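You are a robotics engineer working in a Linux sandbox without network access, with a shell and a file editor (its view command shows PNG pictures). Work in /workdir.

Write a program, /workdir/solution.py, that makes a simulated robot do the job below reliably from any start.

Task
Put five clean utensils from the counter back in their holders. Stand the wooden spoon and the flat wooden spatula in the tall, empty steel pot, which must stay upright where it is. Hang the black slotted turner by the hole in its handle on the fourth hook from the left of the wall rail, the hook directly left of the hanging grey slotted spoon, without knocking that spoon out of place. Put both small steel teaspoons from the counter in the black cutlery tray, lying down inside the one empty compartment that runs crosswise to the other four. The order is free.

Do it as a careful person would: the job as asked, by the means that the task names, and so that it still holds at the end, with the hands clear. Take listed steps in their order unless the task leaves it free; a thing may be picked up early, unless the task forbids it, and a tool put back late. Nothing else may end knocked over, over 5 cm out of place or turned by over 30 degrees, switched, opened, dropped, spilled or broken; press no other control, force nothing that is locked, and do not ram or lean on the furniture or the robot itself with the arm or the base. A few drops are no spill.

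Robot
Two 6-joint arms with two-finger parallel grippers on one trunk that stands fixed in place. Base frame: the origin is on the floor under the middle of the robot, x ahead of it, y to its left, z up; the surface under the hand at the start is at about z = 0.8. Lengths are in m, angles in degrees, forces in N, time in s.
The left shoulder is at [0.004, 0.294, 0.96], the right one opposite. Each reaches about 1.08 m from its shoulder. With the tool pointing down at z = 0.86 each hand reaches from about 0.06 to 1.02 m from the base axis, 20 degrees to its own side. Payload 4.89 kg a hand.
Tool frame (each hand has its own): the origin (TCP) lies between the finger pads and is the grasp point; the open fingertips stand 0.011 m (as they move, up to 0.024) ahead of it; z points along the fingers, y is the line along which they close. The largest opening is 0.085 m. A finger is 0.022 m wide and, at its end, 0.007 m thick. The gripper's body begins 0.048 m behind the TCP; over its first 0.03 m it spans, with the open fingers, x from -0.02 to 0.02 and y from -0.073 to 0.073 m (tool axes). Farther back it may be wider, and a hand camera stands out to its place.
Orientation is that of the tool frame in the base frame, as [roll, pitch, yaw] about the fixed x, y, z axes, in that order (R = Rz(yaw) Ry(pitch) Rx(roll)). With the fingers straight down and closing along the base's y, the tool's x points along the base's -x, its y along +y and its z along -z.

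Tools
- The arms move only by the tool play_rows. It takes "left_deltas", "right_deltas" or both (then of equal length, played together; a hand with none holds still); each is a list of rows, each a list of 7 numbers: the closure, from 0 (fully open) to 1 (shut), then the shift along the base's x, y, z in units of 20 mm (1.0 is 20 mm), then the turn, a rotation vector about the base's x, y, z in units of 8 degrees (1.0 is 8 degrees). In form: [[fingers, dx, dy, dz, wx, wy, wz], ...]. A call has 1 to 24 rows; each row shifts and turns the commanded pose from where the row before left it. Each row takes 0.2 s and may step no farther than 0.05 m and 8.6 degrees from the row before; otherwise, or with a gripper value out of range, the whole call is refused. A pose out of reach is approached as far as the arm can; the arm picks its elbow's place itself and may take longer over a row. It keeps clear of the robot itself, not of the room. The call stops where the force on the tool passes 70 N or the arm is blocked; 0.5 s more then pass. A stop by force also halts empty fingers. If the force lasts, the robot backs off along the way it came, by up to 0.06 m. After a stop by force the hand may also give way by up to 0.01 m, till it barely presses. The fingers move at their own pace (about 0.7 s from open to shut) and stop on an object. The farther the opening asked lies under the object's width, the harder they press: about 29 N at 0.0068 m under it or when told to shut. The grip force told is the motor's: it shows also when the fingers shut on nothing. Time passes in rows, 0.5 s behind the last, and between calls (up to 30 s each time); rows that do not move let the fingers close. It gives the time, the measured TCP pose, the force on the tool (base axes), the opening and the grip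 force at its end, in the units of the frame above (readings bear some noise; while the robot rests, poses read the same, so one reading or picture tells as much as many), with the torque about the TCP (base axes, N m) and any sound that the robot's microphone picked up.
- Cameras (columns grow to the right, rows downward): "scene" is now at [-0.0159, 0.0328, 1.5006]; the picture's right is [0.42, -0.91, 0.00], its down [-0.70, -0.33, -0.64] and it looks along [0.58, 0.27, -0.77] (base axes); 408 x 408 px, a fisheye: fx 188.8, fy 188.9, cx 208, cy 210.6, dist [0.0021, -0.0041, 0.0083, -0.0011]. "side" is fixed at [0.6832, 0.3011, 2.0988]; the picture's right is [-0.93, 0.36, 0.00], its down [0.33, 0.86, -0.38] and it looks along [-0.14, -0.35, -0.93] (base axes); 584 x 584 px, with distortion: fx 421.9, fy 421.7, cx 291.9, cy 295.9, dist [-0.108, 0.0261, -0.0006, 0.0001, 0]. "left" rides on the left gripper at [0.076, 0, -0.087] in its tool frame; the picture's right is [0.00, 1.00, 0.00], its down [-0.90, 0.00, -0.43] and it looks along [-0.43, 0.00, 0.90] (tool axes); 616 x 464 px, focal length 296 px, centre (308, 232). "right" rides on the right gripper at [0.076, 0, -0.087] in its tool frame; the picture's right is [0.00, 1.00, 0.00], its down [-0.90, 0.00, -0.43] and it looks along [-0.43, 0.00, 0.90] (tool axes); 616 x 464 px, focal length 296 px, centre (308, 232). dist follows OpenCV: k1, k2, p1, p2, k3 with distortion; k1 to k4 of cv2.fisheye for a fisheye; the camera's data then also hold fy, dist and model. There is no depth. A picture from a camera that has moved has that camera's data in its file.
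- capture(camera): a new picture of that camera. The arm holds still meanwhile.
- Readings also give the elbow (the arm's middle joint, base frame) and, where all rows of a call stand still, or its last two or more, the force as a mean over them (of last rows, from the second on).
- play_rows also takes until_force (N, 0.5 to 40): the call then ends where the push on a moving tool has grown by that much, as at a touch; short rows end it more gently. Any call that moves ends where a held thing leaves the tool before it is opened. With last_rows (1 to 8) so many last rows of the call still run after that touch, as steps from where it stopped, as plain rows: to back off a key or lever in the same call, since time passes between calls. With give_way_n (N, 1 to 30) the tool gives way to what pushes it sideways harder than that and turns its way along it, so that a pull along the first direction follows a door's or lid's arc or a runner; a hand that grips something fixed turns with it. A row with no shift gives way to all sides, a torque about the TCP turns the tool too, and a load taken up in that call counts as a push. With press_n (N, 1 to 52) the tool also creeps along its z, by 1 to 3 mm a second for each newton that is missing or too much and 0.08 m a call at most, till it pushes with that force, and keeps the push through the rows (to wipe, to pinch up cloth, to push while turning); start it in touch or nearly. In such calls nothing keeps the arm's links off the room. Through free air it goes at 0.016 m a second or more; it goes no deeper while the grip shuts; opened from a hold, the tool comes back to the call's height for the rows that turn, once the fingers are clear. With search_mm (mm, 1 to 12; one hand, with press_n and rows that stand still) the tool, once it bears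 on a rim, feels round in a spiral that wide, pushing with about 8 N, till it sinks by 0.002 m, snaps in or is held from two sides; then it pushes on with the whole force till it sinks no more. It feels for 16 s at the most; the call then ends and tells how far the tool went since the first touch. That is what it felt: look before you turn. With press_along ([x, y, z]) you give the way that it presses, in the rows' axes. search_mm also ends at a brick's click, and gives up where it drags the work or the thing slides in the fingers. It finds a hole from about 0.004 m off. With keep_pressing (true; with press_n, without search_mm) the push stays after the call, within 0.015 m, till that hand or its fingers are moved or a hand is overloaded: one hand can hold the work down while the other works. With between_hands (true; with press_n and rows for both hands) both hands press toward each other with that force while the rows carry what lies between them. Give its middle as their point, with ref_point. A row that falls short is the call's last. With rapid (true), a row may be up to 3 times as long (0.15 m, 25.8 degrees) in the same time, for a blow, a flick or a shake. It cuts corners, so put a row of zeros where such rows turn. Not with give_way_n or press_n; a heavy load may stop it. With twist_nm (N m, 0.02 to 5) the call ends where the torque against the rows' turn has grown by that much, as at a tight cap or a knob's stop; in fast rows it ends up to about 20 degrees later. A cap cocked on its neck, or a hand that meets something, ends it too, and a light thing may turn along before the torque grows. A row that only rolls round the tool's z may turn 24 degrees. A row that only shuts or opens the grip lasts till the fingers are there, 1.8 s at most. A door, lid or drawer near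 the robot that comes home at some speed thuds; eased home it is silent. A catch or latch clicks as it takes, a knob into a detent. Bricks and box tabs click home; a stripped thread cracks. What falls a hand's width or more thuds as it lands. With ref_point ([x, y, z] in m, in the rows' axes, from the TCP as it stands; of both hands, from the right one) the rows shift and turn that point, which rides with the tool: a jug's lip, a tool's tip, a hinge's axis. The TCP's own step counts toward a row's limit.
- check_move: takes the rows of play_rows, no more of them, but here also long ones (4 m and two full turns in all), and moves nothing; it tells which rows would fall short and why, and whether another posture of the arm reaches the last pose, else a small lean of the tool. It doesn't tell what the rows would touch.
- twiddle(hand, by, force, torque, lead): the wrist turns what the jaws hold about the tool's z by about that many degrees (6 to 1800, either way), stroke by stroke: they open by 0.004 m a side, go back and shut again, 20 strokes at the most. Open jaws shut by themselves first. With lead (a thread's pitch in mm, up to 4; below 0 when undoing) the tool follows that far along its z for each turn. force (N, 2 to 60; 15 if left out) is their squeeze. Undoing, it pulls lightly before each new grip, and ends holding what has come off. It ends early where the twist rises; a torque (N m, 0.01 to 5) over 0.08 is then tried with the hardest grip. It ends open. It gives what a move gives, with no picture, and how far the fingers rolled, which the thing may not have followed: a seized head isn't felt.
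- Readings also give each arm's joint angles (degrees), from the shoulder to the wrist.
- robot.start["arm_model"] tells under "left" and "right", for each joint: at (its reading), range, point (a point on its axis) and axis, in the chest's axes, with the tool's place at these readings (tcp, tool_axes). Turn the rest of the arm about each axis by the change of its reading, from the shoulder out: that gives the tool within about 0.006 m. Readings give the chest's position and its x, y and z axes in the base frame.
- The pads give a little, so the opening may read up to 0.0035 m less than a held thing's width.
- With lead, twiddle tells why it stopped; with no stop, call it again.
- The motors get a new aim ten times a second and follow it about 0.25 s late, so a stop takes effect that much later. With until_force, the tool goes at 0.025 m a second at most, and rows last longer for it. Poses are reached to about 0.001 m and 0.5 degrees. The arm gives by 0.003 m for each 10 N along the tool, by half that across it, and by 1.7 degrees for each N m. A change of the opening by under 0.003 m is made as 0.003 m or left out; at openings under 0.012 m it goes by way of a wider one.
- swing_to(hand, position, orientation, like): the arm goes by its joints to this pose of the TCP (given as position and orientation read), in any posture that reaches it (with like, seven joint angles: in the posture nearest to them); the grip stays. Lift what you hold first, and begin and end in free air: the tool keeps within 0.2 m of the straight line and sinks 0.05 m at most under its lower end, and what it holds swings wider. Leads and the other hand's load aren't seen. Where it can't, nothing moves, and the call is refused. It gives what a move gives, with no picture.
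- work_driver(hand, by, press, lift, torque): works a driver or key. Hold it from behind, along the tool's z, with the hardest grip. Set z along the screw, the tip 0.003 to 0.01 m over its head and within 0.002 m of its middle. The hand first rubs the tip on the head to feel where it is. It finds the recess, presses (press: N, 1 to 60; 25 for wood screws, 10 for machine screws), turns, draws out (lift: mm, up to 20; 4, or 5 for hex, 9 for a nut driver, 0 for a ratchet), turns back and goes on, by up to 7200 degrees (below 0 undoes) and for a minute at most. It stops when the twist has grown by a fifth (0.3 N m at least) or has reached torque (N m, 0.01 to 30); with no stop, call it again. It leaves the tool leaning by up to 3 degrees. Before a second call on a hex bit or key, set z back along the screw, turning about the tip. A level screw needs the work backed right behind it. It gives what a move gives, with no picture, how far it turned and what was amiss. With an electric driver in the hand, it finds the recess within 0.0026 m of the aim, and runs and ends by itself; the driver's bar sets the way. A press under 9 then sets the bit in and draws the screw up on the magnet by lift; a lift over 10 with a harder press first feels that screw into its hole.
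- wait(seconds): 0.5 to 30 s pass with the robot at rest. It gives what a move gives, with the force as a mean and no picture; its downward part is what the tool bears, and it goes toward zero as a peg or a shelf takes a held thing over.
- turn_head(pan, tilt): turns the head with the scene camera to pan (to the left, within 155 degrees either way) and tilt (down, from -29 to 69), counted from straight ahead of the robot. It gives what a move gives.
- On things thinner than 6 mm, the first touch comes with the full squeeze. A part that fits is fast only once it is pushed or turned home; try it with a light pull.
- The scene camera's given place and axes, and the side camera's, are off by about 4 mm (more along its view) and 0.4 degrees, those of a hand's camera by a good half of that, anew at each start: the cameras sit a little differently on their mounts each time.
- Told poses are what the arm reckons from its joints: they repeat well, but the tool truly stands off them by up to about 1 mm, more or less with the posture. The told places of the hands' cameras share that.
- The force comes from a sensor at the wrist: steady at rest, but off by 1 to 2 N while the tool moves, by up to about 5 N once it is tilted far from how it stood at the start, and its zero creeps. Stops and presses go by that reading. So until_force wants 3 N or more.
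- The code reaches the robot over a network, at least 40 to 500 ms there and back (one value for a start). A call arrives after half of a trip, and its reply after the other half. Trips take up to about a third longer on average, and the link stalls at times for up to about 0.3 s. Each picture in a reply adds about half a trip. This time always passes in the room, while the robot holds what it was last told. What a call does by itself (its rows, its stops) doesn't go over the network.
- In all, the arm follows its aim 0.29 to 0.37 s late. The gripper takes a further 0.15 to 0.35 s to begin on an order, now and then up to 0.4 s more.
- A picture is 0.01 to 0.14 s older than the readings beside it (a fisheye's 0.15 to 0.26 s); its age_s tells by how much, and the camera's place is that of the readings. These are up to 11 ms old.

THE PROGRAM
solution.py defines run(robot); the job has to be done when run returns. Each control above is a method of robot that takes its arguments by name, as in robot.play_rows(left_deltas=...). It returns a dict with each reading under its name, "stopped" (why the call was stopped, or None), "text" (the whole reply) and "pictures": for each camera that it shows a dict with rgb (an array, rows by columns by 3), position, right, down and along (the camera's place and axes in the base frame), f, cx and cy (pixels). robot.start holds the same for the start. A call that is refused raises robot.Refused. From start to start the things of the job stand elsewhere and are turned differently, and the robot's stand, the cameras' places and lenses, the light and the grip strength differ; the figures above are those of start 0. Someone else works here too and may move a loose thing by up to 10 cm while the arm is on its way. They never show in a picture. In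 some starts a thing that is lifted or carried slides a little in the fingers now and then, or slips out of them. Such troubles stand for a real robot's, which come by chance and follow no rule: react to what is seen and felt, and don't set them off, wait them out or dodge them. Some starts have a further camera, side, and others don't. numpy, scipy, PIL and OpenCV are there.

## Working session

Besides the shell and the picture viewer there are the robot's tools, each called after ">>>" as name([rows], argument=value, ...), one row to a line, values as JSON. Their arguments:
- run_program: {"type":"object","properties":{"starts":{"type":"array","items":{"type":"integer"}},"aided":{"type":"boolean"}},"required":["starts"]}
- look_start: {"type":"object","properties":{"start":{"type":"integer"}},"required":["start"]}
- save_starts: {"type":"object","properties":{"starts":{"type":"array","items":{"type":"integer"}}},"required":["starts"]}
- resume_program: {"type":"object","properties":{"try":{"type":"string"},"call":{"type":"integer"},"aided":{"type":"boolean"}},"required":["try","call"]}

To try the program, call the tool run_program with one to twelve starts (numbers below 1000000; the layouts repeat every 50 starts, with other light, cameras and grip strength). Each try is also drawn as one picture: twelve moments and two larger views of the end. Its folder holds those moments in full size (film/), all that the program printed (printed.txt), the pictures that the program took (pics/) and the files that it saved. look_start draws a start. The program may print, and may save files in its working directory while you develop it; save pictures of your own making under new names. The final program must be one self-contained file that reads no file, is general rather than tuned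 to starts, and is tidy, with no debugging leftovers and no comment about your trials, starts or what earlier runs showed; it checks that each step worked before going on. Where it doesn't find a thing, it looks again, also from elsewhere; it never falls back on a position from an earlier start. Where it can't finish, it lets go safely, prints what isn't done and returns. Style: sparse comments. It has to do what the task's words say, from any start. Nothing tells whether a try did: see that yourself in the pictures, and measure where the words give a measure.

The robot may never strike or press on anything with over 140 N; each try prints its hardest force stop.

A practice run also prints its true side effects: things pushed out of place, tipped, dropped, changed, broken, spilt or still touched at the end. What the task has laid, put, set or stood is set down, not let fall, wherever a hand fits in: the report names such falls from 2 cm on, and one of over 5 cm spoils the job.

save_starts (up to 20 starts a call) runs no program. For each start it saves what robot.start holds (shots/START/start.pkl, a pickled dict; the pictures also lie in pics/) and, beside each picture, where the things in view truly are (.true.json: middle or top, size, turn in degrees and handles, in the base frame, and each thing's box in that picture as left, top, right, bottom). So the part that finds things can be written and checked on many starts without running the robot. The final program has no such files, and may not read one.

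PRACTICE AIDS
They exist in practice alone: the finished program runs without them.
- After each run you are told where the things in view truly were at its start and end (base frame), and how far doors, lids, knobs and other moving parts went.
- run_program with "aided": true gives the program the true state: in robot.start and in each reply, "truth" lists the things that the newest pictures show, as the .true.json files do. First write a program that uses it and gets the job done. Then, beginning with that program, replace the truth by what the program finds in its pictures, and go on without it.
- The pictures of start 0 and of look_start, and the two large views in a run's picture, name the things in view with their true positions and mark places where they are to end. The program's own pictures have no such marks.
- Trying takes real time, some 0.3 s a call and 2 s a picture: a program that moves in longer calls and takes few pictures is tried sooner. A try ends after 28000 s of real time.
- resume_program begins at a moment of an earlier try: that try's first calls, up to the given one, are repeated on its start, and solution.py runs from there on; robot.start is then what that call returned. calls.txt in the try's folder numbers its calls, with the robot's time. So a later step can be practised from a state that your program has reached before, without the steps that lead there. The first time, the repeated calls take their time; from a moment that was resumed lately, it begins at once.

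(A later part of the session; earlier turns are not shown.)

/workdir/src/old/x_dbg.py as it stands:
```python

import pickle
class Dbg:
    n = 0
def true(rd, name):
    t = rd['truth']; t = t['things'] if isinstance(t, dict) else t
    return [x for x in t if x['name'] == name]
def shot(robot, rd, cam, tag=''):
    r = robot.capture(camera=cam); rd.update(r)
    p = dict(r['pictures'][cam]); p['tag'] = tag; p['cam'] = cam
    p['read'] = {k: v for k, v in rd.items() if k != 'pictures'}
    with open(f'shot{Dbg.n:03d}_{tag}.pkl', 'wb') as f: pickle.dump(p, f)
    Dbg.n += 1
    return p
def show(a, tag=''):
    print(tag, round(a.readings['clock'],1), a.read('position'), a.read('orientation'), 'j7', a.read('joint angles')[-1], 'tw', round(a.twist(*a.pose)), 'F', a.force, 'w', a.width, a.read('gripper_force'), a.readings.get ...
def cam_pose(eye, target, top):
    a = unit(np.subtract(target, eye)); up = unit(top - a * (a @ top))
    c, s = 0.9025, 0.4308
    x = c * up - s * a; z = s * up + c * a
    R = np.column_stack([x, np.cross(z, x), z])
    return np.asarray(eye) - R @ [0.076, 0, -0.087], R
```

```bash
cd /workdir; cat src/a_core.py src/b_arm.py src/c_shapes.py
```

```text
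from collections import Counter
from itertools import product

import cv2
import numpy as np
from scipy import fft, ndimage
from scipy.spatial import Delaunay
from scipy.spatial.distance import cdist
from scipy.spatial.transform import Rotation

X, Y, Z = np.eye(3)
COUNTER = 0.8
TRAVEL = 1.14
FULL_OPENING = 0.085
EMPTY = 0.0015
CAMERA = np.array([0.076, 0, -0.087])
CAMERA_AXES = np.array([[0, 1, 0], [-0.90245, 0, -0.4308], [-0.4308, 0, 0.90245]])


class Setback(Exception):
    """A step did not work out; the job may be tried again."""


# ---------------------------------------------------------------- geometry

def unit(v):
    return np.asarray(v, float) / np.linalg.norm(v)


def wrap(degrees):
    return (degrees + 180) % 360 - 180


def spin(vector):
    return Rotation.from_rotvec(vector, degrees=True).as_matrix()


def spin_of(R):
    return Rotation.from_matrix(R).as_rotvec(degrees=True)


def bearing(degrees):
    return spin(Z * degrees)[:, 0]


def azimuth(v):
    return np.degrees(np.arctan2(v[1], v[0]))


def tool(heading, pitch=0.0, roll=0.0):
    """Fingers down, camera towards heading; pitch swings the fingers towards the camera's side."""
    return spin(Z * heading) @ spin(Y * -pitch) @ spin(X * roll) @ np.diag([1.0, -1.0, -1.0])


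def dipped(heading, dip):
    """The turn of a utensil whose head points towards heading and by dip downwards."""
    return spin(Z * heading) @ spin(Y * dip)


def camera_at(eye, target):
    """The tool's pose that has its camera, from below the fingers, look from eye at target."""
    along = unit(target - eye)
    right = unit(np.cross(Z, along))
    R = np.column_stack([right, np.cross(along, right), along]) @ CAMERA_AXES
    return eye - R @ CAMERA, R


def swing_and_heading(R):
    axis = np.cross(-Z, R[:, 2])
    size = np.linalg.norm(axis)
    swing = axis * np.degrees(np.arctan2(size, -R[2, 2])) / max(size, 1e-9)
    return swing, azimuth(spin(-swing) @ R[:, 0])


def tip_ahead(opening):
    return np.sqrt(0.0573 ** 2 - (opening / 2 - 0.006) ** 2) - 0.0333


# ---------------------------------------------------------------- arms

class Arm:
    def __init__(self, robot, readings, side):
        self.robot, self.readings, self.side = robot, readings, side
        self.sign = 1 if side == 'left' else -1
        self.shoulder = np.array([0.06, 0.42 * self.sign, 0.96])
        self.closure = 1 - min(self.width / FULL_OPENING, 1)
        self.aim = self.pose
        self.camera_offset = np.zeros(3)
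        self.load = None

    def read(self, name):
        return np.array(self.readings[f'{self.side}_{name}'], float)

    @property
    def pose(self):
        return self.read('position'), Rotation.from_euler('xyz', self.read('orientation'), degrees=True).as_matrix()

    @property
    def width(self):
        return float(self.read('gripper_width'))

    def plane(self, p, R):
        """Azimuth of the upright plane in which the arm folds."""
        wrist = p - 0.2422 * R[:, 2] - self.shoulder
        return azimuth(wrist) + self.sign * np.degrees(np.arcsin(0.127 / max(np.hypot(*wrist[:2]), 0.128)))

    def stretch(self, p, R):
        axis = bearing(self.plane(p, R) + 90)
        wrist = p - 0.2422 * R[:, 2] - 0.1 * unit(np.cross(R[:, 2], axis)) + self.sign * 0.127 * axis
        return np.linalg.norm(wrist - self.shoulder)

    def twist(self, p, R):
        """Roughly the last joint's angle from the middle of its range."""
        return wrap(swing_and_heading(R)[1] - self.plane(p, R) - 180)

    def reaches(self, p, R):
        wrist = p - 0.2422 * R[:, 2]
        own, other = (np.linalg.norm((wrist - self.shoulder * (1, side, 1))[:2]) for side in (1, -1))
        return self.stretch(p, R) <= 0.806 and abs(self.twist(p, R)) <= 160 and own > 0.26 and other > 0.315

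    def gets_to(self, p, R):
        """Asks the robot whether the hand can come down to a pose."""
        over = np.r_[p[:2], TRAVEL], R
        return 'fall short' not in self.robot.check_move(**self.rows(self.line(self.aim, over, 3) + self.line(over, (p, R), 2)))['text']

    def rows(self, poses):
        steps = [(self.closure, *(p - before) / 0.02, *spin_of(R @ turn.T) / 8)
                 for (before, turn), (p, R) in zip([self.aim, *poses], poses)]
        return {self.side + '_deltas': np.array(steps).tolist()}

    def play(self, poses, **options):
        """Runs through the poses, one a row. Returns why it stopped early, or None."""
        for first in range(0, len(poses), 24):
            chunk = poses[first:first + 24]
            self.readings.update(self.robot.play_rows(**self.rows(chunk), **options))
            self.aim = chunk[-1]
            miss, turn = self.pose[0] - self.aim[0], spin_of(self.pose[1] @ self.aim[1].T)
            stopped = self.readings['stopped'] or (np.linalg.norm(miss) > 0.01 or np.linalg.norm(turn) > 4) and 'it fell short'
            # The arm comes to rest a little off its aim, so only a share of a small miss is put down to the aim.
            share = 1 if stopped or np.linalg.norm(miss) > 0.0025 or np.linalg.norm(turn) > 1.5 else 0.25
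            self.aim = self.aim[0] + share * miss, spin(share * turn) @ self.aim[1]
            if self.load and self.width < EMPTY:
                lost, self.load = self.load, None
                raise Setback(f'the {lost.utensil.name} slipped out')
            if stopped:
                return stopped
        return None

    def line(self, start, end, pace):
        """Poses from start to end, turning the way round that the wrist allows."""
        ends = [np.r_[p, swing_and_heading(R)[0], self.plane(p, R) + 180 + self.twist(p, R)] for p, R in (start, end)]
        change = ends[1] - ends[0]
        turn = np.linalg.norm(change[3:6]) + abs(change[6])
        count = int(max(np.linalg.norm(change[:3]) / 0.045, turn / 8) / pace) + 1
        return [(v[:3], spin(v[3:6]) @ tool(v[6])) for v in np.linspace(*ends, count + 1)[1:]]

    def move(self, p, R, via=(), pace=1.0):
        stops = [self.aim, *via, (np.array(p), R)]
        poses = [pose for leg in zip(stops, stops[1:]) for pose in self.line(*leg, pace)]
        stopped = self.play(poses + poses[-1:] * 2)
        if stopped:
            raise Setback(f'the {self.side} arm did not get through: {stopped}')

    def shift(self, step, pace=0.5):
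        p, R = self.pose
        self.move(p + step, R, pace=pace)

    def rise(self, height):
        if self.pose[0][2] < height - 0.005:
            self.shift(Z * (height - self.pose[0][2]))

    def feel(self, p, R, force=4.0, pace=0.045):
        """Creeps to a pose till it touches something. Returns whether it did."""
        return bool(self.play(self.line(self.aim, (p, R), pace), until_force=force))

    def grip(self, opening):
        self.closure = 1 - opening / FULL_OPENING
        self.play([self.aim] * 2)

    def release(self, room):
        self.load = None
        self.grip(min(self.width + room, FULL_OPENING))

    def travel(self, p, R):
        """Goes to a pose by way of a height that clears all on the counter. Empty fingers open."""
        here, turn = self.pose
        self.closure = self.closure if self.load else 0
        self.move(p, R, via=[(np.r_[at[:2], TRAVEL], by) for at, by in ((here, turn), (p, R)) if at[2] < TRAVEL - 0.02])

    def park(self):
        place = np.array([0.38, 0.58 * self.sign, TRAVEL])
        if np.linalg.norm(self.pose[0] - place) > 0.01:
            if self.width < FULL_OPENING - 0.005:
                self.shift(-0.1 * self.pose[1][:, 2], pace=0.35)
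            self.travel(place, tool(180))

    def look(self, masked=True):
        self.readings.update(self.robot.capture(camera=self.side))
        return View(self.readings['pictures'][self.side], self.pose[1] @ self.camera_offset, self.width if masked else None)

    def look_down(self, eye, heading=180):
        self.travel(eye - tool(heading) @ CAMERA, tool(heading))
        return self.look()

# ---------------------------------------------------------------- what things look like (mm)

class Shape:
    """An outline, as parts that must all show, each a list of strokes with the thing to their left.
    Polarity says how surely the thing is brighter (up to 1) or darker (down to -1) than what is behind it."""

    def __init__(self, parts, channel='grey', polarity=0.0, step=0.002, R=np.eye(3)):
        points, tangents, labels = [], [], []
        for label, strokes in enumerate(parts):
            for stroke in strokes:
                stroke = np.asarray(stroke, float) @ R.T / 1000
                run = np.r_[0, np.cumsum(np.linalg.norm(np.diff(stroke, axis=0), axis=1))]
                at = np.linspace(0, run[-1], max(int(run[-1] / step), 3) + 1)
                knots = np.column_stack([np.interp(at, run, column) for column in stroke.T])
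                chords = np.diff(knots, axis=0)
                points.append(knots[:-1] + chords / 2)
                tangents.append(chords / np.linalg.norm(chords, axis=1, keepdims=True))
                labels += [label] * len(chords)
        self.points, self.tangents, self.labels = np.vstack(points), np.vstack(tangents), np.array(labels)
        self.reach = np.linalg.norm(self.points[:, :2], axis=1).max()
        self.round = np.linalg.norm(self.points[:, :2], axis=1).min() > 0.9 * self.reach
        self.channel, self.weights = channel, (polarity, 1 - abs(polarity))

    def at(self, pose):
        return self.points @ spin(Z * -pose[3]) + pose[:3]


def sides(sections, sight=-Z):
    """Both edges of a body along x as seen along sight; sections are (x, half width, half thickness, height)."""
    x, wide, thick, height = np.array(sections, float).T
    _, ny, nz = unit(np.cross(X, sight))
    extent = np.hypot(wide * ny, thick * nz) + 1e-9
    middle = np.column_stack([x, 0 * x, height])
    aside = np.column_stack([0 * x, wide ** 2 * ny / extent, thick ** 2 * nz / extent])
    return [middle - aside, (middle + aside)[::-1]]


def oval(centre, length, width, thickness, height):
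    t = np.radians(np.linspace(165, 0, 23))
    return [(centre + length * c, width * s, thickness * s, height) for c, s in zip(np.cos(t), np.sin(t))]


def ridge(line, width, sight=-Z):
    """Both edges of a thin bar along a line of points."""
    line = np.array(line, float)
    aside = np.cross(sight, np.gradient(line, axis=0))
    aside *= width / 2 / np.linalg.norm(aside, axis=1, keepdims=True)
    return [line + aside, (line - aside)[::-1]]


def ring(radius, width, height):
    quarters = [[bearing(a) * (radius - width / 2) + Z * height for a in range(q, q + 91, 6)] for q in range(0, 360, 90)]
    return Shape([ridge(quarter, width) for quarter in quarters], polarity=0.5, step=0.004)


class Utensil:
    """A kind of utensil. Its body runs along x towards the head. It looks (channel, polarity, least score) one way from
    afar and may look another from close by. It may be gripped at the spots (m along x), tilted by (pitch, roll), with
    the camera turned by one of the flips from the head's side; the first of each is best."""

    def __init__(self, name, body, looks, cell, spots, tilts, flips=(0,), slots=(), close_looks=None):
        self.name, self.body, self.looks = name, [np.array(part, float) for part in body], looks[:2]
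        self.cell, self.spots, self.tilts, self.flips = cell, spots, tilts, flips
        parts, close_looks = [*map(sides, body[:-1]), sides(body[-1]) + list(slots)], close_looks or looks
        self.lying, self.least = Shape(parts, *looks[:2]), looks[2]
        self.close, self.least_close = Shape(parts, *close_looks[:2]), close_looks[2]

    def section(self, spot):
        """Width and height of the middle at a spot, in m."""
        table = np.vstack(self.body) / 1000
        return 2 * np.interp(spot, table[:, 0], table[:, 1]), np.interp(spot, table[:, 0], table[:, 3])

    def outline(self, R, sight, anchor, last=np.inf, looks=None, step=0.002):
        """The body up to x = last, turned by R and seen along sight, from a point on it."""
        parts = [part[part[:, 0] <= last] - 1000 * np.array([anchor[0], 0, 0, anchor[2]]) for part in self.body]
        return Shape([sides(part, R.T @ sight) for part in parts if len(part) > 1], *(looks or self.looks), step, R)


TEASPOON = Utensil(
    'teaspoon',
    [[(-70, 0, 0, 1), (-68, 3.2, 1, 1), (-60, 4.2, 1, 1), (-40, 3.7, 1, 3), (-15, 3, 1, 7), (5, 2.2, 1, 11), (20, 2.2, 1, 13)],
     oval(46, 24, 14.5, 1, 10.5)],
    ('steel', 0.6, 0.45), 0.0015, (-0.01, -0.019, 0.0), list(product((0, 15, 30, 45), (0, 6, -6, 12, -12))),
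    flips=(0, 180), close_looks=('grey', 0.25, 0.31))
SPOON = Utensil(
    'wooden spoon',
    [[(-150, 0, 0, 6), (-148, 5, 4, 6), (-143, 7, 5.5, 6), (-10, 6.2, 5.5, 6), (64, 5.8, 5.5, 6)], oval(107, 43.5, 24.5, 4, 8)],
    ('wood', 0.7, 0.55), 0.003, (-0.055, -0.035, -0.075, -0.095, 0.045), [(0, 0), (0, 10), (0, -10)])
SPATULA = Utensil(
    'wooden spatula',
    [[(-151, 0, 0, 6), (-148, 7, 4, 6), (-139, 9.7, 5.5, 6), (-126, 9, 5.5, 6), (-112, 6.8, 5.5, 6), (-10, 6.2, 5.2, 6),
      (73, 5.7, 5, 6)], [(75, 6, 3, 5), (103, 28.5, 4, 6), (144, 28.5, 1, 10), (149, 0, 0, 10)]],
    ('wood', 0.7, 0.55), 0.003, SPOON.spots, SPOON.tilts)
TURNER = Utensil(
    'turner',
    [[(-168, 0, 0, 8), (-167.5, 3.3, 2.5, 8), (-166, 6.3, 4.3, 8), (-162, 10, 6, 8.2), (-155, 12.2, 7, 8.5),
      (-135, 12.7, 7.7, 9.3), (-110, 12.3, 7.6, 10.3), (-80, 10.5, 7, 11.5), (-44, 8, 6, 13)],
     [(-42, 4, 3, 13), (0, 4, 3, 17), (48, 4, 3, 10)],
     [(60, 22, 1, 7), (85, 36, 1, 4), (150, 40, 1, 2), (161, 32, 1, 2), (163, 0, 0, 2)]],
    ('grey', 0.0, 0.3), 0.0025, (-0.024, -0.014), [(-25, 0), (-15, 0)],
    slots=[edge for y in (-20, -6.6, 6.6, 20) for edge in ridge([(90, y, 4), (141, y, 2)], 4)])
HOLE = np.array([-0.155, 0, 0.0085])
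FOOT = np.array([0.15, 0, 0.005])

TRAY = Shape([[edge for y in (-177, 177) for edge in ridge([(-125, y, 50), (125, y, 50)], 6)],
              [edge for x in (-142, 142) for edge in ridge([(x, -160, 50), (x, 160, 50)], 6)],
              ridge([(-130, 105, 44), (130, 105, 44)], 3),
              [edge for x in (-68, 0, 68) for edge in ridge([(x, -165, 44), (x, 100, 44)], 3)]], polarity=0.3, step=0.005)
COMPARTMENT = np.array([0, 0.138, 0.004])
POT, BOWL, DISH = ring(63, 5.5, 116), ring(112, 6, 64), ring(84, 4, 28)
SCALES = Shape([[[(-99, -87, 15), (99, -87, 15)]], [[(111, -75, 15), (111, 75, 15)]],
                [[(99, 87, 15), (-99, 87, 15)]], [[(-111, 75, 15), (-111, -75, 15)]]], polarity=1.0, step=0.004)


def hook_shape(sight):
    """A rail hook from its free tip: prong, stem and, from the side, the seat between them."""
    prong = [(0, 0, 0), (1.3, 0, -12.4), (2.2, 0, -15.4), (4.6, 0, -18), (8.3, 0, -19)]
    seat = [(8.3, 0, -19), (21.5, 0, -19), (25, 0, -18), (27.6, 0, -15.5), (28.5, 0, -12)]
    stem = [(28.5, 0, -12), (28.5, 0, 28)]
    lines = (prong, seat, stem) if abs(sight[1]) > 0.5 else (prong[:3], stem)
    return Shape([ridge(line, 3.5, sight) for line in lines], 'fine', step=0.001)


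def finger_shape(R):
    """The open fingers' pads as their own camera sees them."""
    strokes = [[(-11, 42.5, -18), (-11, 42.5, 5)], [(-7, 42.5, 11), (7, 42.5, 11)], [(9.8, 43.5, 9.8), (9.8, 48.5, 9.8)],
               [(11, 49.5, 6), (11, 49.5, 1)]]
    return Shape([[np.array(stroke)[::-side] * [1, side, 1] for stroke in strokes] for side in (1, -1)], 'grey', -1.0, 0.0007, R)
```

```bash
cd /workdir; cat src/d_view.py src/e_grasp.py
```

```text
# ---------------------------------------------------------------- seeing

def edge_field(image, blur, knee):
    """Per pixel the way to the brighter side, as a vector that is the longer, up to 1, the clearer the edge."""
    smooth = cv2.GaussianBlur(image, (0, 0), blur)
    slope = np.dstack([cv2.Sobel(smooth, cv2.CV_32F, *order, scale=blur / 8) for order in ((1, 0), (0, 1))])
    return slope / (np.linalg.norm(slope, axis=2, keepdims=True) + knee)


class View:
    """A hand camera's picture. Poses of shapes in it are (x, y, z, angle about an axis)."""

    def __init__(self, picture, offset, opening=None):
        self.origin = np.array(picture['position']) + offset
        self.axes = np.array([picture[key] for key in ('right', 'down', 'along')], float)
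        self.f, self.centre = picture['f'], np.array([picture['cx'], picture['cy']]) - 0.5
        rgb = picture['rgb'].astype(np.float32)
        self.clear = np.ones(rgb.shape[:2], np.float32)
        if opening is not None:
            self.mask_fingers(opening)
        plain = rgb.mean(2)
        grey = np.log(plain + 12)
        ground = rgb[(self.clear > 0) & (plain <= np.median(plain[self.clear > 0]))].mean(0) + 5
        wood = np.clip((rgb[..., 0] - rgb[..., 2] * ground[0] / ground[2]) / 60, 0, None)
        self.images = {'grey': grey, 'wood': wood, 'steel': grey - np.minimum(wood, 1.2), 'fine': plain / 500}
        self.fields = {}

    def mask_fingers(self, opening):
        half, tip = opening / 2, tip_ahead(opening)
        slabs = [[(0.011, half - 0.001, half + 0.009, tip), (0.012, half - 0.001, half + 0.016, tip - 0.04)],
                 [(0.018, half - 0.001, half + 0.03, tip - 0.04), (0.022, half - 0.001, 0.076, -0.07)]]
        for slab in slabs:
            for side in (1, -1):
                corners = np.array([(end * x, side * y, z) for x, *ys, z in slab for y in ys for end in (1, -1)])
                seen = (corners - CAMERA) @ CAMERA_AXES.T
                pixels = self.centre + self.f * seen[:, :2] / seen[:, 2:]
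                cv2.fillConvexPoly(self.clear, cv2.convexHull(pixels.astype(np.int32)), 0)
        self.clear[-18:] = 0

    def blank(self, points):
        """Hides the middle of a thing that has been counted."""
        for image in self.images.values():
            cv2.fillConvexPoly(image, cv2.convexHull(np.rint(self.project(points)).astype(np.int32)), 0)
        self.fields = {}

    def project(self, points):
        seen = (points - self.origin) @ self.axes.T
        return self.centre + self.f * seen[..., :2] / np.maximum(seen[..., 2:], 1e-3)

    def sample(self, image, pixels):
        grid = np.clip(pixels, -9, 9999).astype(np.float32).reshape(-1, pixels.shape[-2], 2)
        return cv2.remap(image, grid, None, cv2.INTER_LINEAR).reshape(pixels.shape[:-1] + image.shape[2:])

    def agreement(self, shape, poses, blur, axis=Z):
        """For each pose, how well each point of the outline lies along an edge."""
        key = shape.channel, blur
        if key not in self.fields:
            self.fields[key] = edge_field(self.images[shape.channel], blur, 0.03) * self.clear[..., None]
        turns = spin(poses[:, 3:] * -axis)
        points = shape.points @ turns + poses[:, None, :3]
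        pixels = self.project(points)
        along = self.project(points + 0.0005 * shape.tangents @ turns) - pixels
        edges = self.sample(self.fields[key], pixels)
        strength = np.hypot(edges[..., 0], edges[..., 1])
        cosine = edges[..., 0] * along[..., 1] - edges[..., 1] * along[..., 0]
        cosine /= strength * np.hypot(along[..., 0], along[..., 1]) + 1e-9
        return strength * (shape.weights[0] * cosine + shape.weights[1] * (2 * cosine ** 2 - 1))

    def parts(self, shape, pose, axis=Z):
        """For each part its mean agreement and the share of it that is in sight."""
        def pixels(points):
            return self.project(points @ spin(axis * -pose[3]) + pose[:3])

        agree = self.agreement(shape, pose[None], 1.0, axis)[0]
        seen = self.sample(self.clear, pixels(shape.points))
        if shape.channel == 'steel':
            around = [shape.points + gap * np.cross(shape.tangents, Z) for gap in (0.004, 0.007, 0.01)]
            shades = self.sample(self.images['steel'], pixels(np.array([shape.points * [1, 0.4, 1], *around])))
            agree = (agree + seen * np.tanh((shades[0] - shades[1:].max(0)) / 0.3)) / 2
        sizes, in_sight = np.bincount(shape.labels), np.bincount(shape.labels, seen)
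        return np.bincount(shape.labels, agree) / np.maximum(in_sight, 0.4 * sizes), in_sight / sizes

    def score(self, shape, pose, axis=Z, whole=True):
        """From 0 (chance) to 1, held down by the weakest part. Unless whole, parts out of sight do not count."""
        parts, shares = self.parts(shape, pose, axis)
        parts = parts if whole else parts[shares > 0.3]
        return (parts.min() + parts.mean()) / 2 if len(parts) else 0.0

    def search(self, shape, area, cell, count):
        """Likely poses of a shape that lies on the counter, within area (x0, x1, y0, y1)."""
        pad = int(shape.reach / cell) + 2
        xs, ys = (np.arange(area[i] - pad * cell, area[i + 1] + pad * cell, cell) for i in (0, 2))
        height = COUNTER + shape.points[:, 2].mean()
        pixels = self.project(np.stack([*np.meshgrid(xs, ys), np.full((len(ys), len(xs)), height)], -1))
        blur = 0.35 * cell * self.f / (self.origin[2] - height)
        field = edge_field(self.sample(cv2.GaussianBlur(self.images[shape.channel], (0, 0), blur), pixels), 0.8, 0.03)
        field = (field[..., 1] - 1j * field[..., 0]) * cv2.erode(self.sample(self.clear, pixels), np.ones((5, 5)))
        size = [cv2.getOptimalDFTSize(n) for n in field.shape]
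        spectra = [fft.fft2(harmonic, size) for harmonic in (field, field ** 2 / (abs(field) + 1e-6))]
        best = np.full((len(ys) - 2 * pad, len(xs) - 2 * pad), -np.inf, np.float32)
        best_yaw = np.zeros_like(best)
        for yaw in np.arange(0, 360, 360 if shape.round else np.degrees(1.3 * cell / shape.reach)):
            turn = spin(Z * -yaw)
            spots = np.rint((shape.points @ turn)[:, 1::-1] / cell).astype(int)
            tangents = shape.tangents @ turn @ [1, 1j, 0]
            total = 0
            for power, (weight, spectrum) in enumerate(zip(shape.weights, spectra), 1):
                if weight:
                    stencil = np.zeros(size, np.complex64)
                    np.add.at(stencil, tuple(spots.T), weight * tangents ** power)
                    total = total + spectrum * fft.fft2(stencil).conj()
            match = fft.ifft2(total).real[pad:len(ys) - pad, pad:len(xs) - pad]
            best_yaw[match > best] = yaw
            best = np.maximum(best, match)
        peaks = np.argwhere(best == ndimage.maximum_filter(best, int(0.02 / cell)))
        peaks = peaks[np.argsort(-best[tuple(peaks.T)])[:count]]
        return [self.settle(shape, (xs[j + pad], ys[i + pad], COUNTER, best_yaw[i, j])) for i, j in peaks]

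    def settle(self, shape, pose, span=0.0):
        """The best fitting pose on the counter near the given one."""
        moves = [X, Y] if shape.round else [X, Y, turning(shape.reach)]
        return fit([self], shape, pose, moves, [span] * len(moves))


def turning(radius):
    """The move of a pose's angle that carries a point at this radius by one metre."""
    return 0, 0, 0, np.degrees(1 / radius)


def fit(views, shape, pose, moves, spans=(), axis=Z):
    """Varies a pose by the moves till the outline fits best, after a scan over the spans (m) of the moves."""
    def best(trials, blur):
        chunks = np.array_split(trials, len(trials) // 3000 + 1)
        return np.concatenate([sum(view.agreement(shape, chunk, blur, axis).sum(1) for view in views) for chunk in chunks]).argmax()

    def mix(ranges):
        return np.stack(np.meshgrid(*ranges), -1).reshape(-1, len(moves)) @ moves

    moves = np.array([np.r_[move, 0][:4] for move in moves])
    pose = np.r_[pose, 0.0][:4]
    pixel = np.linalg.norm(views[0].origin - pose[:3]) / views[0].f
    if any(spans):
        trials = pose + mix([np.linspace(-span, span, 2 * int(span / pixel / 2) + 1) * (span > 2 * pixel) for span in spans])
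        pose = trials[best(trials, 1.5)]
    steps = mix([(0, -pixel, pixel)] * len(moves))
    for blur, size in ((1.5, 1), (1.0, 0.5), (1.0, 0.2)):
        for _ in range(6):
            step = best(pose + size * steps, blur)
            if step == 0:
                break
            pose = pose + size * steps[step]
    return pose



def find(views, shape, cell, least):
    """Places on the counter where a shape shows well in some view, by how much all views support them."""
    found = []
    for view in views:
        x, y, _ = view.origin
        for place in view.search(shape, (max(x - 0.08, 0.17), min(x + 0.34, 0.9), y - 0.3, y + 0.3), cell, 4):
            if view.score(shape, place) > least:
                scores = np.array([other.score(shape, other.settle(shape, place)) for other in views])
                found.append((view.score(shape, place) + np.maximum(scores - 0.3, 0).sum(), place))
    return sorted(found, key=lambda entry: -entry[0])


# ---------------------------------------------------------------- grasps

def hand_outline(opening):
    """Points on the gripper and its camera, and where the fingertips close, in the tool's frame."""
    half, tip = opening / 2, tip_ahead(opening)
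    corners = np.array([(0.011, 0, tip), (0.011, half + 0.007, tip), (0.011, half + 0.013, tip - 0.008),
                        (0.012, half + 0.013, tip - 0.04), (0.016, half + 0.031, tip - 0.051), (0.016, 0.066, -0.064),
                        (0.016, 0.066, -0.074), (0.03, 0.045, -0.1), (0.04, 0.04, -0.2)])
    flank = np.vstack([np.linspace(a, b, int(np.linalg.norm(b - a) / 0.006) + 2) for a, b in zip(corners, corners[1:])])
    camera = list(product(np.linspace(-0.06, 0.1, 17), (-0.02, 0, 0.02), [-0.082]))
    return np.vstack([camera, *(flank * (x, y, 1) for x, y in product((-1, 0, 1), (-1, 1)))])


class Grasp:
    """A way to take a lying utensil. p and R tell where the utensil's frame then stands in the tool's frame."""

    def __init__(self, arm, utensil, place, choice):
        flip, spot, (pitch, roll) = choice
        self.arm, self.utensil, self.place, self.choice = arm, utensil, place, choice
        self.heading = place[3] + flip
        self.width, height = utensil.section(spot)
        self.held = np.array([spot, 0, height])
        self.opening = self.width + 0.014
        self.slack = 0.0007 if roll or pitch > 0 else 0.0018
        R = tool(self.heading, pitch, roll)
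        hand = hand_outline(self.opening) @ R.T
        depth = (height + hand[:, 2].min()) / R[2, 2]
        self.touch = place[:3] + spot * bearing(place[3]) + Z * height - depth * R[:, 2], R
        self.hand = self.touch[0] + hand
        self.R = tool(flip, pitch).T
        self.p = Z * (depth + self.slack) - self.R @ self.held

    def merit(self, obstacles):
        """The room round the hand in mm, up to what is plenty, less what the choice costs."""
        flip, spot, tilt = self.choice
        above = np.maximum(self.hand[:, 2:] - obstacles[:, 2], 0)
        room = np.hypot(cdist(self.hand[:, :2], obstacles[:, :2]), above).min(initial=0.008)
        cost = np.abs(np.subtract(tilt, self.utensil.tilts[0])) @ (0.15, 0.4) + 50 * abs(spot - self.utensil.spots[0])
        return np.interp(1000 * room, (0, 4, 8), (-20, 4, 8)) - cost - flip / 200 - abs(self.arm.twist(*self.touch)) / 200

    def pose(self, point):
        """Where a point of the held utensil is, and how the utensil is turned."""
        p, R = self.arm.pose
        return p + R @ (self.p + self.R @ point), R @ self.R

    def hand_for(self, point, p, R):
        """The tool's pose that brings a point of the utensil to p, with the utensil turned by R."""
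        R = R @ self.R.T
        return p - R @ (self.p + self.R @ point), R

    def sight(self, view, anchor, spans, least, **outline):
        """Corrects p and R from a picture. Spans (m): along and above the utensil, and its pivoting."""
        at, R = self.pose(anchor)
        shape = self.utensil.outline(R, unit(at - view.origin), anchor, **outline)
        moves = [move for move, span in zip([R[:, 0], R[:, 2], turning(shape.reach)], spans) if span]
        pose = fit([view], shape, at, moves, [span for span in spans if span], R[:, 1])
        if view.score(shape, pose, R[:, 1], whole=False) < least:
            return False
        R = spin(R[:, 1] * pose[3]) @ R
        p, hand = self.arm.pose
        self.p, self.R = hand.T @ (pose[:3] - R @ anchor - p), hand.T @ R
        return True
```

```bash
cd /workdir; cat src/f_job.py; cat src/x_dbg.py
```

```text
# ---------------------------------------------------------------- the job

HOOK_SPACING = 0.093
HUNG = np.array([0.016, 0, -0.0205])
# The hole's way along the hook: mm from the tip in x and z, and the handle's greatest angle from upright.
THREAD = [(0.6, -6, 76), (1.4, -9, 68), (2.4, -11.8, 61), (3.9, -13.9, 50), (5.4, -15.2, 42), (7, -16.4, 33),
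          (9.4, -17.8, 21), (12.4, -18.6, 10), (14, -19.5, 2)]
NUDGES = [(1.2, 0), (1.2, 1.5), (1.2, -1.5), (2.7, 0), (-0.3, 0)]
SURVEY = [(0.27, 0.2), (0.42, 0.3), (0.54, 0.14), (0.27, -0.2), (0.52, -0.22), (0.4, -0.01)]
WIDER_SURVEY = [(0.33, 0.48), (0.36, -0.42)]


class Job:
    def __init__(self, robot):
        readings = dict(robot.start)
        self.troubles = Setback, robot.Refused
        self.arms = self.left, self.right = Arm(robot, readings, 'left'), Arm(robot, readings, 'right')
        self.surveys, self.carried, self.stale = 0, 0, True
        self.fixtures, self.lying, self.doubts, self.misses = {}, [], [], Counter()
        self.hook = self.filled_end = self.lean = None

    def nearer_arm(self, p):
        return self.left if p[1] > 0 else self.right

    def clear_hands(self):
        """Parks both arms. What is still held is laid back where it came from."""
        for arm in sorted(self.arms, key=lambda arm: (arm.load is not None, -arm.sign * arm.pose[0][1])):
            if arm.load:
                self.set_down(arm, [arm.load.place, *self.free_places(arm.load)])
            arm.park()

    # Finding things

    def find_hook(self):
        """Finds the hook left of the hanging spoon. The pale wall also shows how each camera sits to its fingers."""
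        views = []
        for arm, y in ((self.right, -0.1), (self.left, 0.2)):
            arm.travel(np.array([0.58, y + 0.03 * np.sin(2 * self.surveys), 1.36]), tool(180, -80))
            view, (p, R) = arm.look(masked=False), arm.pose
            fingers = finger_shape(R)
            seen = fit([view], fingers, p, R.T, [0.007] * 3)
            if view.score(fingers, seen) > 0.3:
                view.origin += p - seen[:3]
                arm.camera_offset += R.T @ (p - seen[:3])
            view.mask_fingers(arm.width)
            views.append(view)
        coarse, fine = (TURNER.outline(dipped(180, 90), X, HOLE, -44, ('grey', -1.0), step) for step in (0.006, 0.001))
        hole = fit(views, coarse, (0.91, -0.14, 1.4), [2 * X, Y, 2 * Z], [0.05, 0.22, 0.05])
        hole = fit(views, fine, hole, [X, Y, Z])
        if min(view.score(fine, hole) for view in views) > 0.5:
            self.hook = hole[:3] + (-0.0177, HOOK_SPACING, 0.0204)

    def survey(self, kinds):
        """Looks over the counter, each time from other places."""
        if self.hook is None:
            self.find_hook()
        shift = bearing(140 * self.surveys) * 0.04 * (self.surveys > 0)
        views = []
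        for arm in self.arms:
            self.arms[arm is self.left].park()
            spots = [spot for spot in SURVEY + WIDER_SURVEY * (self.surveys > 1) if self.nearer_arm(spot) is arm]
            views += [arm.look_down(shift + (*spot, TRAVEL + 0.087)) for spot in spots]
        self.clear_hands()
        self.surveys += 1
        for shape in (TRAY, POT, BOWL, DISH, SCALES):
            for _, place in find(views, shape, 0.004, 0.45)[:1]:
                self.fixtures[shape] = place
        found = [(support, kind, place) for kind in kinds for support, place in find(views, kind.lying, kind.cell, kind.least)]
        self.lying = []
        for _, kind, place in sorted(found, key=lambda entry: -entry[0] / (1 + self.doubted(entry[2]))):
            listed = sum(other is kind for other, _ in self.lying)
            if listed < 1 + (kind is TEASPOON) and not self.overlaps(kind.lying.at(place)):
                self.lying.append((kind, place))
        self.stale = False

    def doubted(self, place):
        return sum(np.linalg.norm(place[:2] - doubt[:2]) < 0.02 for doubt in self.doubts)

    def overlaps(self, outline):
        """Whether an outline runs over something that is already known."""
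        for shape, place in self.fixtures.items():
            footprint = Delaunay((0.9 * shape.at(place) + 0.1 * place[:3])[:, :2])
            if (footprint.find_simplex(outline[:, :2]) >= 0).mean() > 0.25:
                return True
        return any((cdist(outline, kind.lying.at(place)).min(1) < 0.012).mean() > 0.5 for kind, place in self.lying)

    def fixture(self, shape, view=None):
        """A holder's place, measured anew if a view is given."""
        if shape not in self.fixtures:
            raise Setback('the holder was not found')
        if view:
            place = view.settle(shape, self.fixtures[shape], 0.012)
            if view.score(shape, place, whole=False) < 0.25:
                raise Setback('the holder is not where it was')
            self.fixtures[shape] = place
        return self.fixtures[shape]

    # Taking up and putting back

    def obstacles(self):
        things = [*self.fixtures.items(), *((kind.lying, there) for kind, there in self.lying)]
        return np.vstack([np.empty((0, 3)), *(shape.at(there) for shape, there in things)])

    def plan(self, utensil, place, arms):
        obstacles = self.obstacles()
        obstacles = obstacles[np.linalg.norm(obstacles[:, :2] - place[:2], axis=1) < 0.25]
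        choices = product(utensil.flips, utensil.spots, utensil.tilts)
        grasps = [Grasp(arm, utensil, place, choice) for choice in choices for arm in arms]
        grasps = [grasp for grasp in grasps if grasp.arm.reaches(grasp.touch[0] + Z * 0.18, grasp.touch[1])]
        grasps.sort(key=lambda grasp: 2 * arms.index(grasp.arm) + 6 * self.misses[utensil, grasp.choice] - grasp.merit(obstacles))
        for grasp in grasps[:30]:
            if grasp.arm.gets_to(*grasp.touch):
                return grasp
        raise Setback(f'the {utensil.name} is out of reach')

    def confirm(self, utensil, place, view, whole):
        """The utensil's place in a closer view. Where only a part shows, its place lengthwise is left as it was."""
        shape = utensil.close
        if whole:
            seen = view.settle(shape, place, 0.012)
        else:
            seen = fit([view], shape, place, [bearing(place[3] + 90), turning(shape.reach)], [0.005] * 2)
        if view.score(shape, seen, whole=whole) < utensil.least_close:
            self.doubts.append(place)
            raise Setback(f'the {utensil.name} is not where it was')
        return seen

    def miss(self, grasp, reason):
        self.misses[grasp.utensil, grasp.choice] += 1
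        return Setback(f'{reason} at the {grasp.utensil.name}')

    def take(self, kinds, arms=None):
        """Picks up a utensil of one of the kinds, looking at it twice on the way down."""
        listed = [i for i, (kind, _) in enumerate(self.lying) if kind in kinds]
        if not listed:
            raise Setback(f'no {" or ".join(kind.name for kind in kinds)} is in sight')
        utensil, place = self.lying.pop(listed[0])
        grasp = self.plan(utensil, place, arms or sorted(self.arms, key=lambda arm: arm is not self.nearer_arm(place)))
        arm = grasp.arm
        eye = place[:3] + bearing(grasp.heading) * (utensil.lying.reach - 0.035) + Z * 0.28
        place = self.confirm(utensil, place, arm.look_down(eye, grasp.heading), whole=True)
        grasp = self.plan(utensil, place, [arm])
        p, R = grasp.touch
        arm.move(p + Z * 0.15, R)
        arm.grip(grasp.opening)
        if arm.feel(p + Z * 0.06, R, pace=0.11):
            raise self.miss(grasp, 'something is in the way')
        grasp = Grasp(arm, utensil, self.confirm(utensil, place, arm.look(), whole=False), grasp.choice)
        p, R = grasp.touch
        if not arm.feel(p + Z * 0.008, R, pace=0.11):
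            arm.feel(p - Z * 0.005, R)
        if arm.pose[0][2] > p[2] + 0.003:
            raise self.miss(grasp, 'a finger came down on something')
        arm.shift(Z * grasp.slack)
        arm.grip(0)
        if not EMPTY < arm.width < grasp.width + 0.008:
            arm.grip(grasp.opening)
            raise self.miss(grasp, 'the grip failed')
        arm.load = grasp
        self.carried += 1
        arm.rise(0.96)
        return arm

    def free_places(self, grasp):
        """The clearest places on the counter for a held utensil."""
        obstacles = self.obstacles()[:, :2]
        places = [np.array([x, y, COUNTER, grasp.place[3]]) for x, y in product((0.34, 0.39, 0.44), (0.1, 0.15, 0.2, 0.25))]
        return sorted(places, key=lambda place: -cdist(grasp.utensil.lying.at(place)[:, :2], obstacles).min(initial=1))[:3]

    def set_down(self, arm, places):
        for place in places:
            p, R = arm.load.hand_for(np.zeros(3), place[:3], dipped(place[3], 0))
            arm.rise(TRAVEL)
            arm.move(p + Z * 0.15, R, via=[(np.r_[p[:2], TRAVEL], R)], pace=0.7)
            arm.feel(p - Z * 0.005, R, pace=0.08)
            if arm.pose[0][2] < p[2] + 0.02 or place is places[-1]:
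                arm.release(0.014)
                self.carried -= 1
                return

    # The turner

    def sight_hook(self):
        """Pins down the hook's tip with the right camera from the front and the left one from the side."""
        if self.hook is None:
            raise Setback('the hanging spoon was not found')
        self.right.travel(self.hook + (-0.14, 0, -0.015), tool(180, -58))
        front = self.right.look()
        self.right.move((0.55, -0.15, 1.2), tool(180, -25))
        self.left.travel(*camera_at(self.hook + (-0.115, 0.195, -0.04), self.hook + (-0.003, 0, -0.005)))
        side, tip = self.left.look(), self.hook
        for view, moves in ((front, [Y]), (side, [X, Z]), (front, [Y])):
            shape = hook_shape(unit(tip - view.origin))
            pose = fit([view], shape, tip, moves, [0.008] * len(moves))
            if view.score(shape, pose) < 0.05:
                raise Setback('the hook is not clear to see')
            tip = pose[:3]
        return tip

    def watch_handle(self, span):
        """Where the held turner's hole is, by the left camera, or None if the handle is not near where it should be."""
        grasp, view = self.right.load, self.left.look()
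        seen = grasp.sight(view, HOLE + X * 0.03, (span, span, span / 2), 0.55, last=-80, looks=('grey', -1.0), step=0.001)
        return grasp.pose(HOLE)[0] if seen else None

    def hang(self):
        tip = self.sight_hook()
        arm = self.take([TURNER], [self.right])
        grasp = arm.load

        def hand(hole, angle, heading=0):
            return grasp.hand_for(HOLE, hole, dipped(180 + heading * np.clip((angle - 45) / 20, 0, 1), 92.5 - angle))

        def entry(angle):
            return tip + 0.007 * dipped(180, -angle)[:, 0]

        def approach():
            for angle, heading in product(range(76, 62, -2), (0, 6, 12)):
                if arm.reaches(*hand(entry(angle) + Z * 0.004, angle, heading)):
                    return angle, heading
            raise Setback('the hook is out of reach with this grip')

        def poise(nudge, angle, heading):
            for offset in ((-0.022, 0, 0.004), (0, 0, 0.004), 0, 0, 0, 0):
                if arm.feel(*hand(entry(angle) + nudge + offset, angle, heading), force=8, pace=0.11):
                    return False
                hole = self.watch_handle(0.012)
                if hole is None or np.linalg.norm(hole - entry(angle) - nudge) < 0.001:
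                    break
            return hole is not None

        def thread(nudge, angle, heading):
            way = [(entry(angle) + nudge, angle)]
            for x, z, limit in THREAD:
                hole, turn = tip + nudge + (x / 1000, 0, z / 1000), min(limit, angle)
                turn = next((t for t in range(turn, turn + 12) if arm.reaches(*hand(hole, t, heading))), turn)
                jammed = arm.feel(*hand(hole, turn, heading), force=12, pace=0.1 if len(way) == 1 else 0.3)
                seen = self.watch_handle(0.008)
                if jammed or len(way) < 3 and (seen is None or seen[2] > hole[2] + 0.003):
                    break
                way.append((hole, turn))
            else:
                if arm.feel(arm.pose[0] - Z * 0.009, arm.pose[1], force=3, pace=0.02):
                    return True
            for hole, turn in way[::-1]:
                arm.feel(*hand(hole, turn, heading), force=20, pace=0.3)
            return False

        angle, heading = approach()
        arm.move(*hand(tip + (-0.045, 0, 0), angle, heading), via=[hand(tip + (-0.12, 0, -0.08), angle, heading)], pace=0.7)
        for x, y in NUDGES:
            if self.watch_handle(0.025) is None:
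                break
            nudge = np.array([x, y, 0]) / 1000
            angle, heading = approach()
            if poise(nudge, angle, heading) and thread(nudge, angle, heading):
                arm.release(0.016)
                return
            self.watch_handle(0.012)
            for offset in ((0, 0, 0.005), (-0.04, 0, 0.005)):
                arm.feel(*hand(entry(angle) + offset, angle, heading), force=20, pace=0.11)
        raise Setback('the turner did not go on the hook')

    def count_hung(self):
        if self.hook is None:
            return 0
        self.right.travel(np.array([0.6, self.hook[1], 1.36]), tool(180, -80))
        view, shape = self.right.look(), TURNER.outline(dipped(180, 90), X, HOLE, -44, ('grey', -1.0), 0.001)
        pose = fit([view], shape, self.hook + HUNG, [Y, Z, turning(0.1)], [0.012] * 3, X)
        return int(view.score(shape, pose, X) > 0.5)

    # The teaspoons

    def compartment(self, view=None):
        """The crosswise compartment's middle, and the heading along it towards the robot."""
        tray = self.fixture(TRAY, view)
        return tray[:3] + spin(Z * tray[3]) @ COMPARTMENT, 180 + wrap(2 * tray[3]) / 2

    def lay(self):
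        middle, heading = self.compartment()
        arm = self.take([TEASPOON])
        grasp = arm.load
        flip, _, (pitch, _) = grasp.choice
        end = flip if self.filled_end is None else 180 - self.filled_end
        dip = max(pitch - 30, 0)

        def hand():
            place = middle + 0.038 * bearing(heading + end) + Z * 0.06 * np.sin(np.radians(dip))
            return grasp.hand_for(np.zeros(3), place, dipped(heading + flip + 5, -dip if flip else dip))

        p, R = hand()
        along, here = bearing(heading), arm.pose[0]
        over = np.r_[p[:2], here[2]]
        arm.move(over, R, via=[(over + along * ((here - over) @ along), R)], pace=0.7)
        middle, heading = self.compartment(arm.look())
        p, R = hand()
        arm.move(p + Z * 0.065, R, pace=0.5)
        arm.feel(p - Z * 0.004, R, pace=0.07)
        if arm.pose[0][2] > p[2] + 0.016:
            raise Setback('the teaspoon does not go into the compartment')
        arm.shift(Z * 0.002)
        arm.release(0.008)
        arm.rise(0.9)
        self.filled_end = end

    def count_laid(self):
        """Counts by the length over which the compartment's plain floor is covered."""
        middle, heading = self.compartment()
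        view = self.right.look_down(middle + 0.08 * bearing(heading) + Z * 0.28, heading)
        grid = np.stack(np.meshgrid(np.arange(-0.122, 0.123, 0.002), np.arange(-0.02, 0.021, 0.001), [0.004]), -1)[:, :, 0]
        edges = view.sample(edge_field(view.images['grey'], 1.0, 0.1), view.project(middle + grid @ spin(Z * -heading)))
        covered = 0.002 * (np.linalg.norm(edges, axis=2).max(0) > 0.5).sum()
        return int(np.digitize(covered, (0.08, 0.17)))

    # The wooden utensils

    def stand(self):
        """Leans the utensil, head down, the way it would slide to by itself; the second goes beside the first."""
        pot = self.fixture(POT)[:3] + Z * 0.004
        spatula_first = self.lean is None and any(kind is SPATULA for kind, _ in self.lying)
        arm = self.take([SPATULA] if spatula_first else [SPATULA, SPOON], self.arms)
        grasp, watcher = arm.load, self.arms[arm is self.left]
        if grasp.held[0] > 0:
            self.set_down(arm, self.free_places(grasp))
            return
        if self.lean is None:
            ways = [(azimuth(pot - arm.shoulder) + arm.sign * 8, 53, inset) for inset in (0.042, 0.034)]
        else:
            ways = [(self.lean + turn * arm.sign, 55, inset) for inset in (0.044, 0.034) for turn in (20, -20)]

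        def hand(way, inset, height):
            return grasp.hand_for(FOOT, pot - inset * bearing(way[0]) + Z * height, dipped(180 + way[0], way[1]))

        arm.move(*hand(ways[0], 0.02, 0.2), pace=0.7)
        watcher.travel(*camera_at(pot + 0.26 * bearing(ways[0][0] - 80 * arm.sign) + Z * 0.4, pot + Z * 0.17))
        for way in ways:
            view = watcher.look()
            pot = self.fixture(POT, view)[:3] + Z * 0.004
            if not grasp.sight(view, grasp.held, (0, 0.006, 0.06), 0.25, last=75):
                raise Setback(f'the {grasp.utensil.name} has shifted in the fingers')
            arm.move(*hand(way, 0.02, 0.15), pace=0.5)
            if not arm.feel(*hand(way, way[2], 0.03), force=3, pace=0.11):
                arm.feel(*hand(way, way[2], -0.012), force=3)
            if grasp.pose(FOOT)[0][2] < pot[2] + 0.02:
                arm.release(0.006)
                arm.grip(0.04)
                self.lean = way[0] if self.lean is None else self.lean
                return
            arm.move(*hand(way, 0.02, 0.2), pace=0.3)
        raise Setback(f'the {grasp.utensil.name} does not go down into the pot')

    def count_stood(self):
        pot = self.fixture(POT)[:3]
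        lean = azimuth(pot - self.right.shoulder) if self.lean is None else self.lean
        view = self.nearer_arm(pot).look_down(pot + 0.07 * bearing(lean) - X * 0.04 + Z * 0.46)
        R = dipped(180 + lean, 50)
        rim = pot + 0.052 * bearing(lean) + Z * 0.12
        shape = SPOON.outline(R, unit(rim - view.origin), np.zeros(3), -10)
        for count in range(2):
            pose = fit([view], shape, rim, [R[:, 0], R[:, 1], turning(0.1)], [0.02, 0.045, 0.08])
            if view.score(shape, pose) < 0.35:
                return count
            view.blank(shape.at(pose))
        return 2

    # All of it

    def attempt(self, step):
        """Clears the hands and runs a step. Returns what it gives, or None after a setback."""
        try:
            self.clear_hands()
            return step()
        except self.troubles as trouble:
            print(f'Setback: {trouble}')
            self.stale = True
            return None

    def chore(self, kinds, wanted, do, count):
        """Repeats a step till the holder shows as many things as wanted. Returns whether it does."""
        done = self.carried = 0
        for _ in range(wanted + 6):
            if self.stale:
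                self.attempt(lambda: self.survey(kinds))
            self.attempt(do)
            done, before = min(self.attempt(count) or 0, self.carried), done
            if done >= wanted:
                return True
            self.stale |= done <= before
        return False


def run(robot):
    job = Job(robot)
    chores = [('the turner on its hook', [TURNER, TEASPOON, SPATULA, SPOON], 1, job.hang, job.count_hung),
              ('both teaspoons in the tray', [TEASPOON, SPATULA, SPOON], 2, job.lay, job.count_laid),
              ('the wooden spoon and spatula in the pot', [SPATULA, SPOON], 2, job.stand, job.count_stood)]
    for name, *chore in chores:
        print(f'{"Done" if job.chore(*chore) else "Not done"}: {name}')
    job.attempt(job.clear_hands)


import pickle, sys, time
class Dbg:
    n = 0; log = None; rd = None
def note(*a):
    if Dbg.log is None: Dbg.log = open('log.txt', 'w')
    print(*a, file=Dbg.log, flush=True)
np.set_printoptions(precision=4, suppress=True, linewidth=220)
def _caller(k=2):
    f = sys._getframe(k); names = []
    while f and len(names) < 3:
        n = f.f_code.co_name
        if n not in ('look_down', 'travel', 'shift', 'rise', 'release', '<genexpr>', '<listcomp>') and not n.startswith('_'): names.append(n)
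        f = f.f_back
    return names
_look = Arm.look
def _look2(self, masked=True):
    v = _look(self, masked); tag = _caller()[0]
    p = dict(self.readings['pictures'][self.side]); p.update(tag=tag, cam=self.side, off=self.camera_offset.copy())
    p['read'] = {k: x for k, x in self.readings.items() if k != 'pictures'}
    with open(f'shot{Dbg.n:03d}_{tag}.pkl', 'wb') as f: pickle.dump(p, f)
    v.idx = Dbg.n; note('shot', Dbg.n, tag, self.side); Dbg.n += 1
    return v
Arm.look = _look2
_play = Arm.play
def _play2(self, poses, **o):
    c = _caller()
    try: return _play(self, poses, **o)
    finally:
        r = self.readings
        note(f"{r['clock']:.0f}", self.side[0], '<'.join(c[:2]), self.pose[0], 'err', np.round((self.pose[0] - poses[-1][0]) * 1000, 1), 'F', self.read('contact_force'), 'w', self.width, 'j7', self.read('joint angles')[-1], (r['stopped'] or '')[:90], r.get('sound', '') or '')
Arm.play = _play2
_score = View.score
def _score2(self, shape, pose, axis=Z, whole=True):
    s = _score(self, shape, pose, axis, whole); c = _caller()
    if c[0] != 'find':
        if c[0] != 'count_laid' or s > 0.15: note('   score', '<'.join(c[:2]), round(float(s), 2), pose)
        with open('fits.pkl', 'ab') as f: pickle.dump((getattr(self, 'idx', -1), self.project(shape.points @ spin(axis * -pose[3]) + pose[:3]), s), f)
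    return s
View.score = _score2
_find = find
def find(views, shape, cell, least):
    t = time.process_time(); r = _find(views, shape, cell, least); u = []
    for s, p in r:
        if all(np.linalg.norm(p[:2] - q[:2]) > 0.02 for _, q in u): u.append((s, p))
    note('find', round(shape.reach, 3), round(time.process_time() - t, 1), *[f'{s:.2f}@({p[0]:.3f},{p[1]:.3f},{p[3]:.0f})' for s, p in u[:5]])
    return r
_plan = Job.plan
def _plan2(self, utensil, place, arms):
    g = _plan(self, utensil, place, arms)
    note('plan', utensil.name, place, g.arm.side, g.choice, round(g.merit(self.obstacles()), 1)); return g
Job.plan = _plan2
_sight = Grasp.sight
def _sight2(self, view, anchor, spans, least, **o):
    a, R = self.pose(anchor); ok = _sight(self, view, anchor, spans, least, **o); b, Q = self.pose(anchor)
    note('   sight', ok, np.round(R.T @ (b - a) * 1000, 1), round(spin_of(R.T @ Q)[1], 1), *(['hole', np.round(self.pose(HOLE)[0], 4)] if self.utensil is TURNER else [])); return ok
Grasp.sight = _sight2
_dig = np.digitize
class _NP:
    def __getattr__(s, k): return getattr(_np, k)
    def digitize(s, v, b): note('   covered', v); return _dig(v, b)
_np = np; np = _NP()
_print = print
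def print(*a, **k):
    _print(*a, **k)
    if 'file' not in k: note('PRINT', *a)
```

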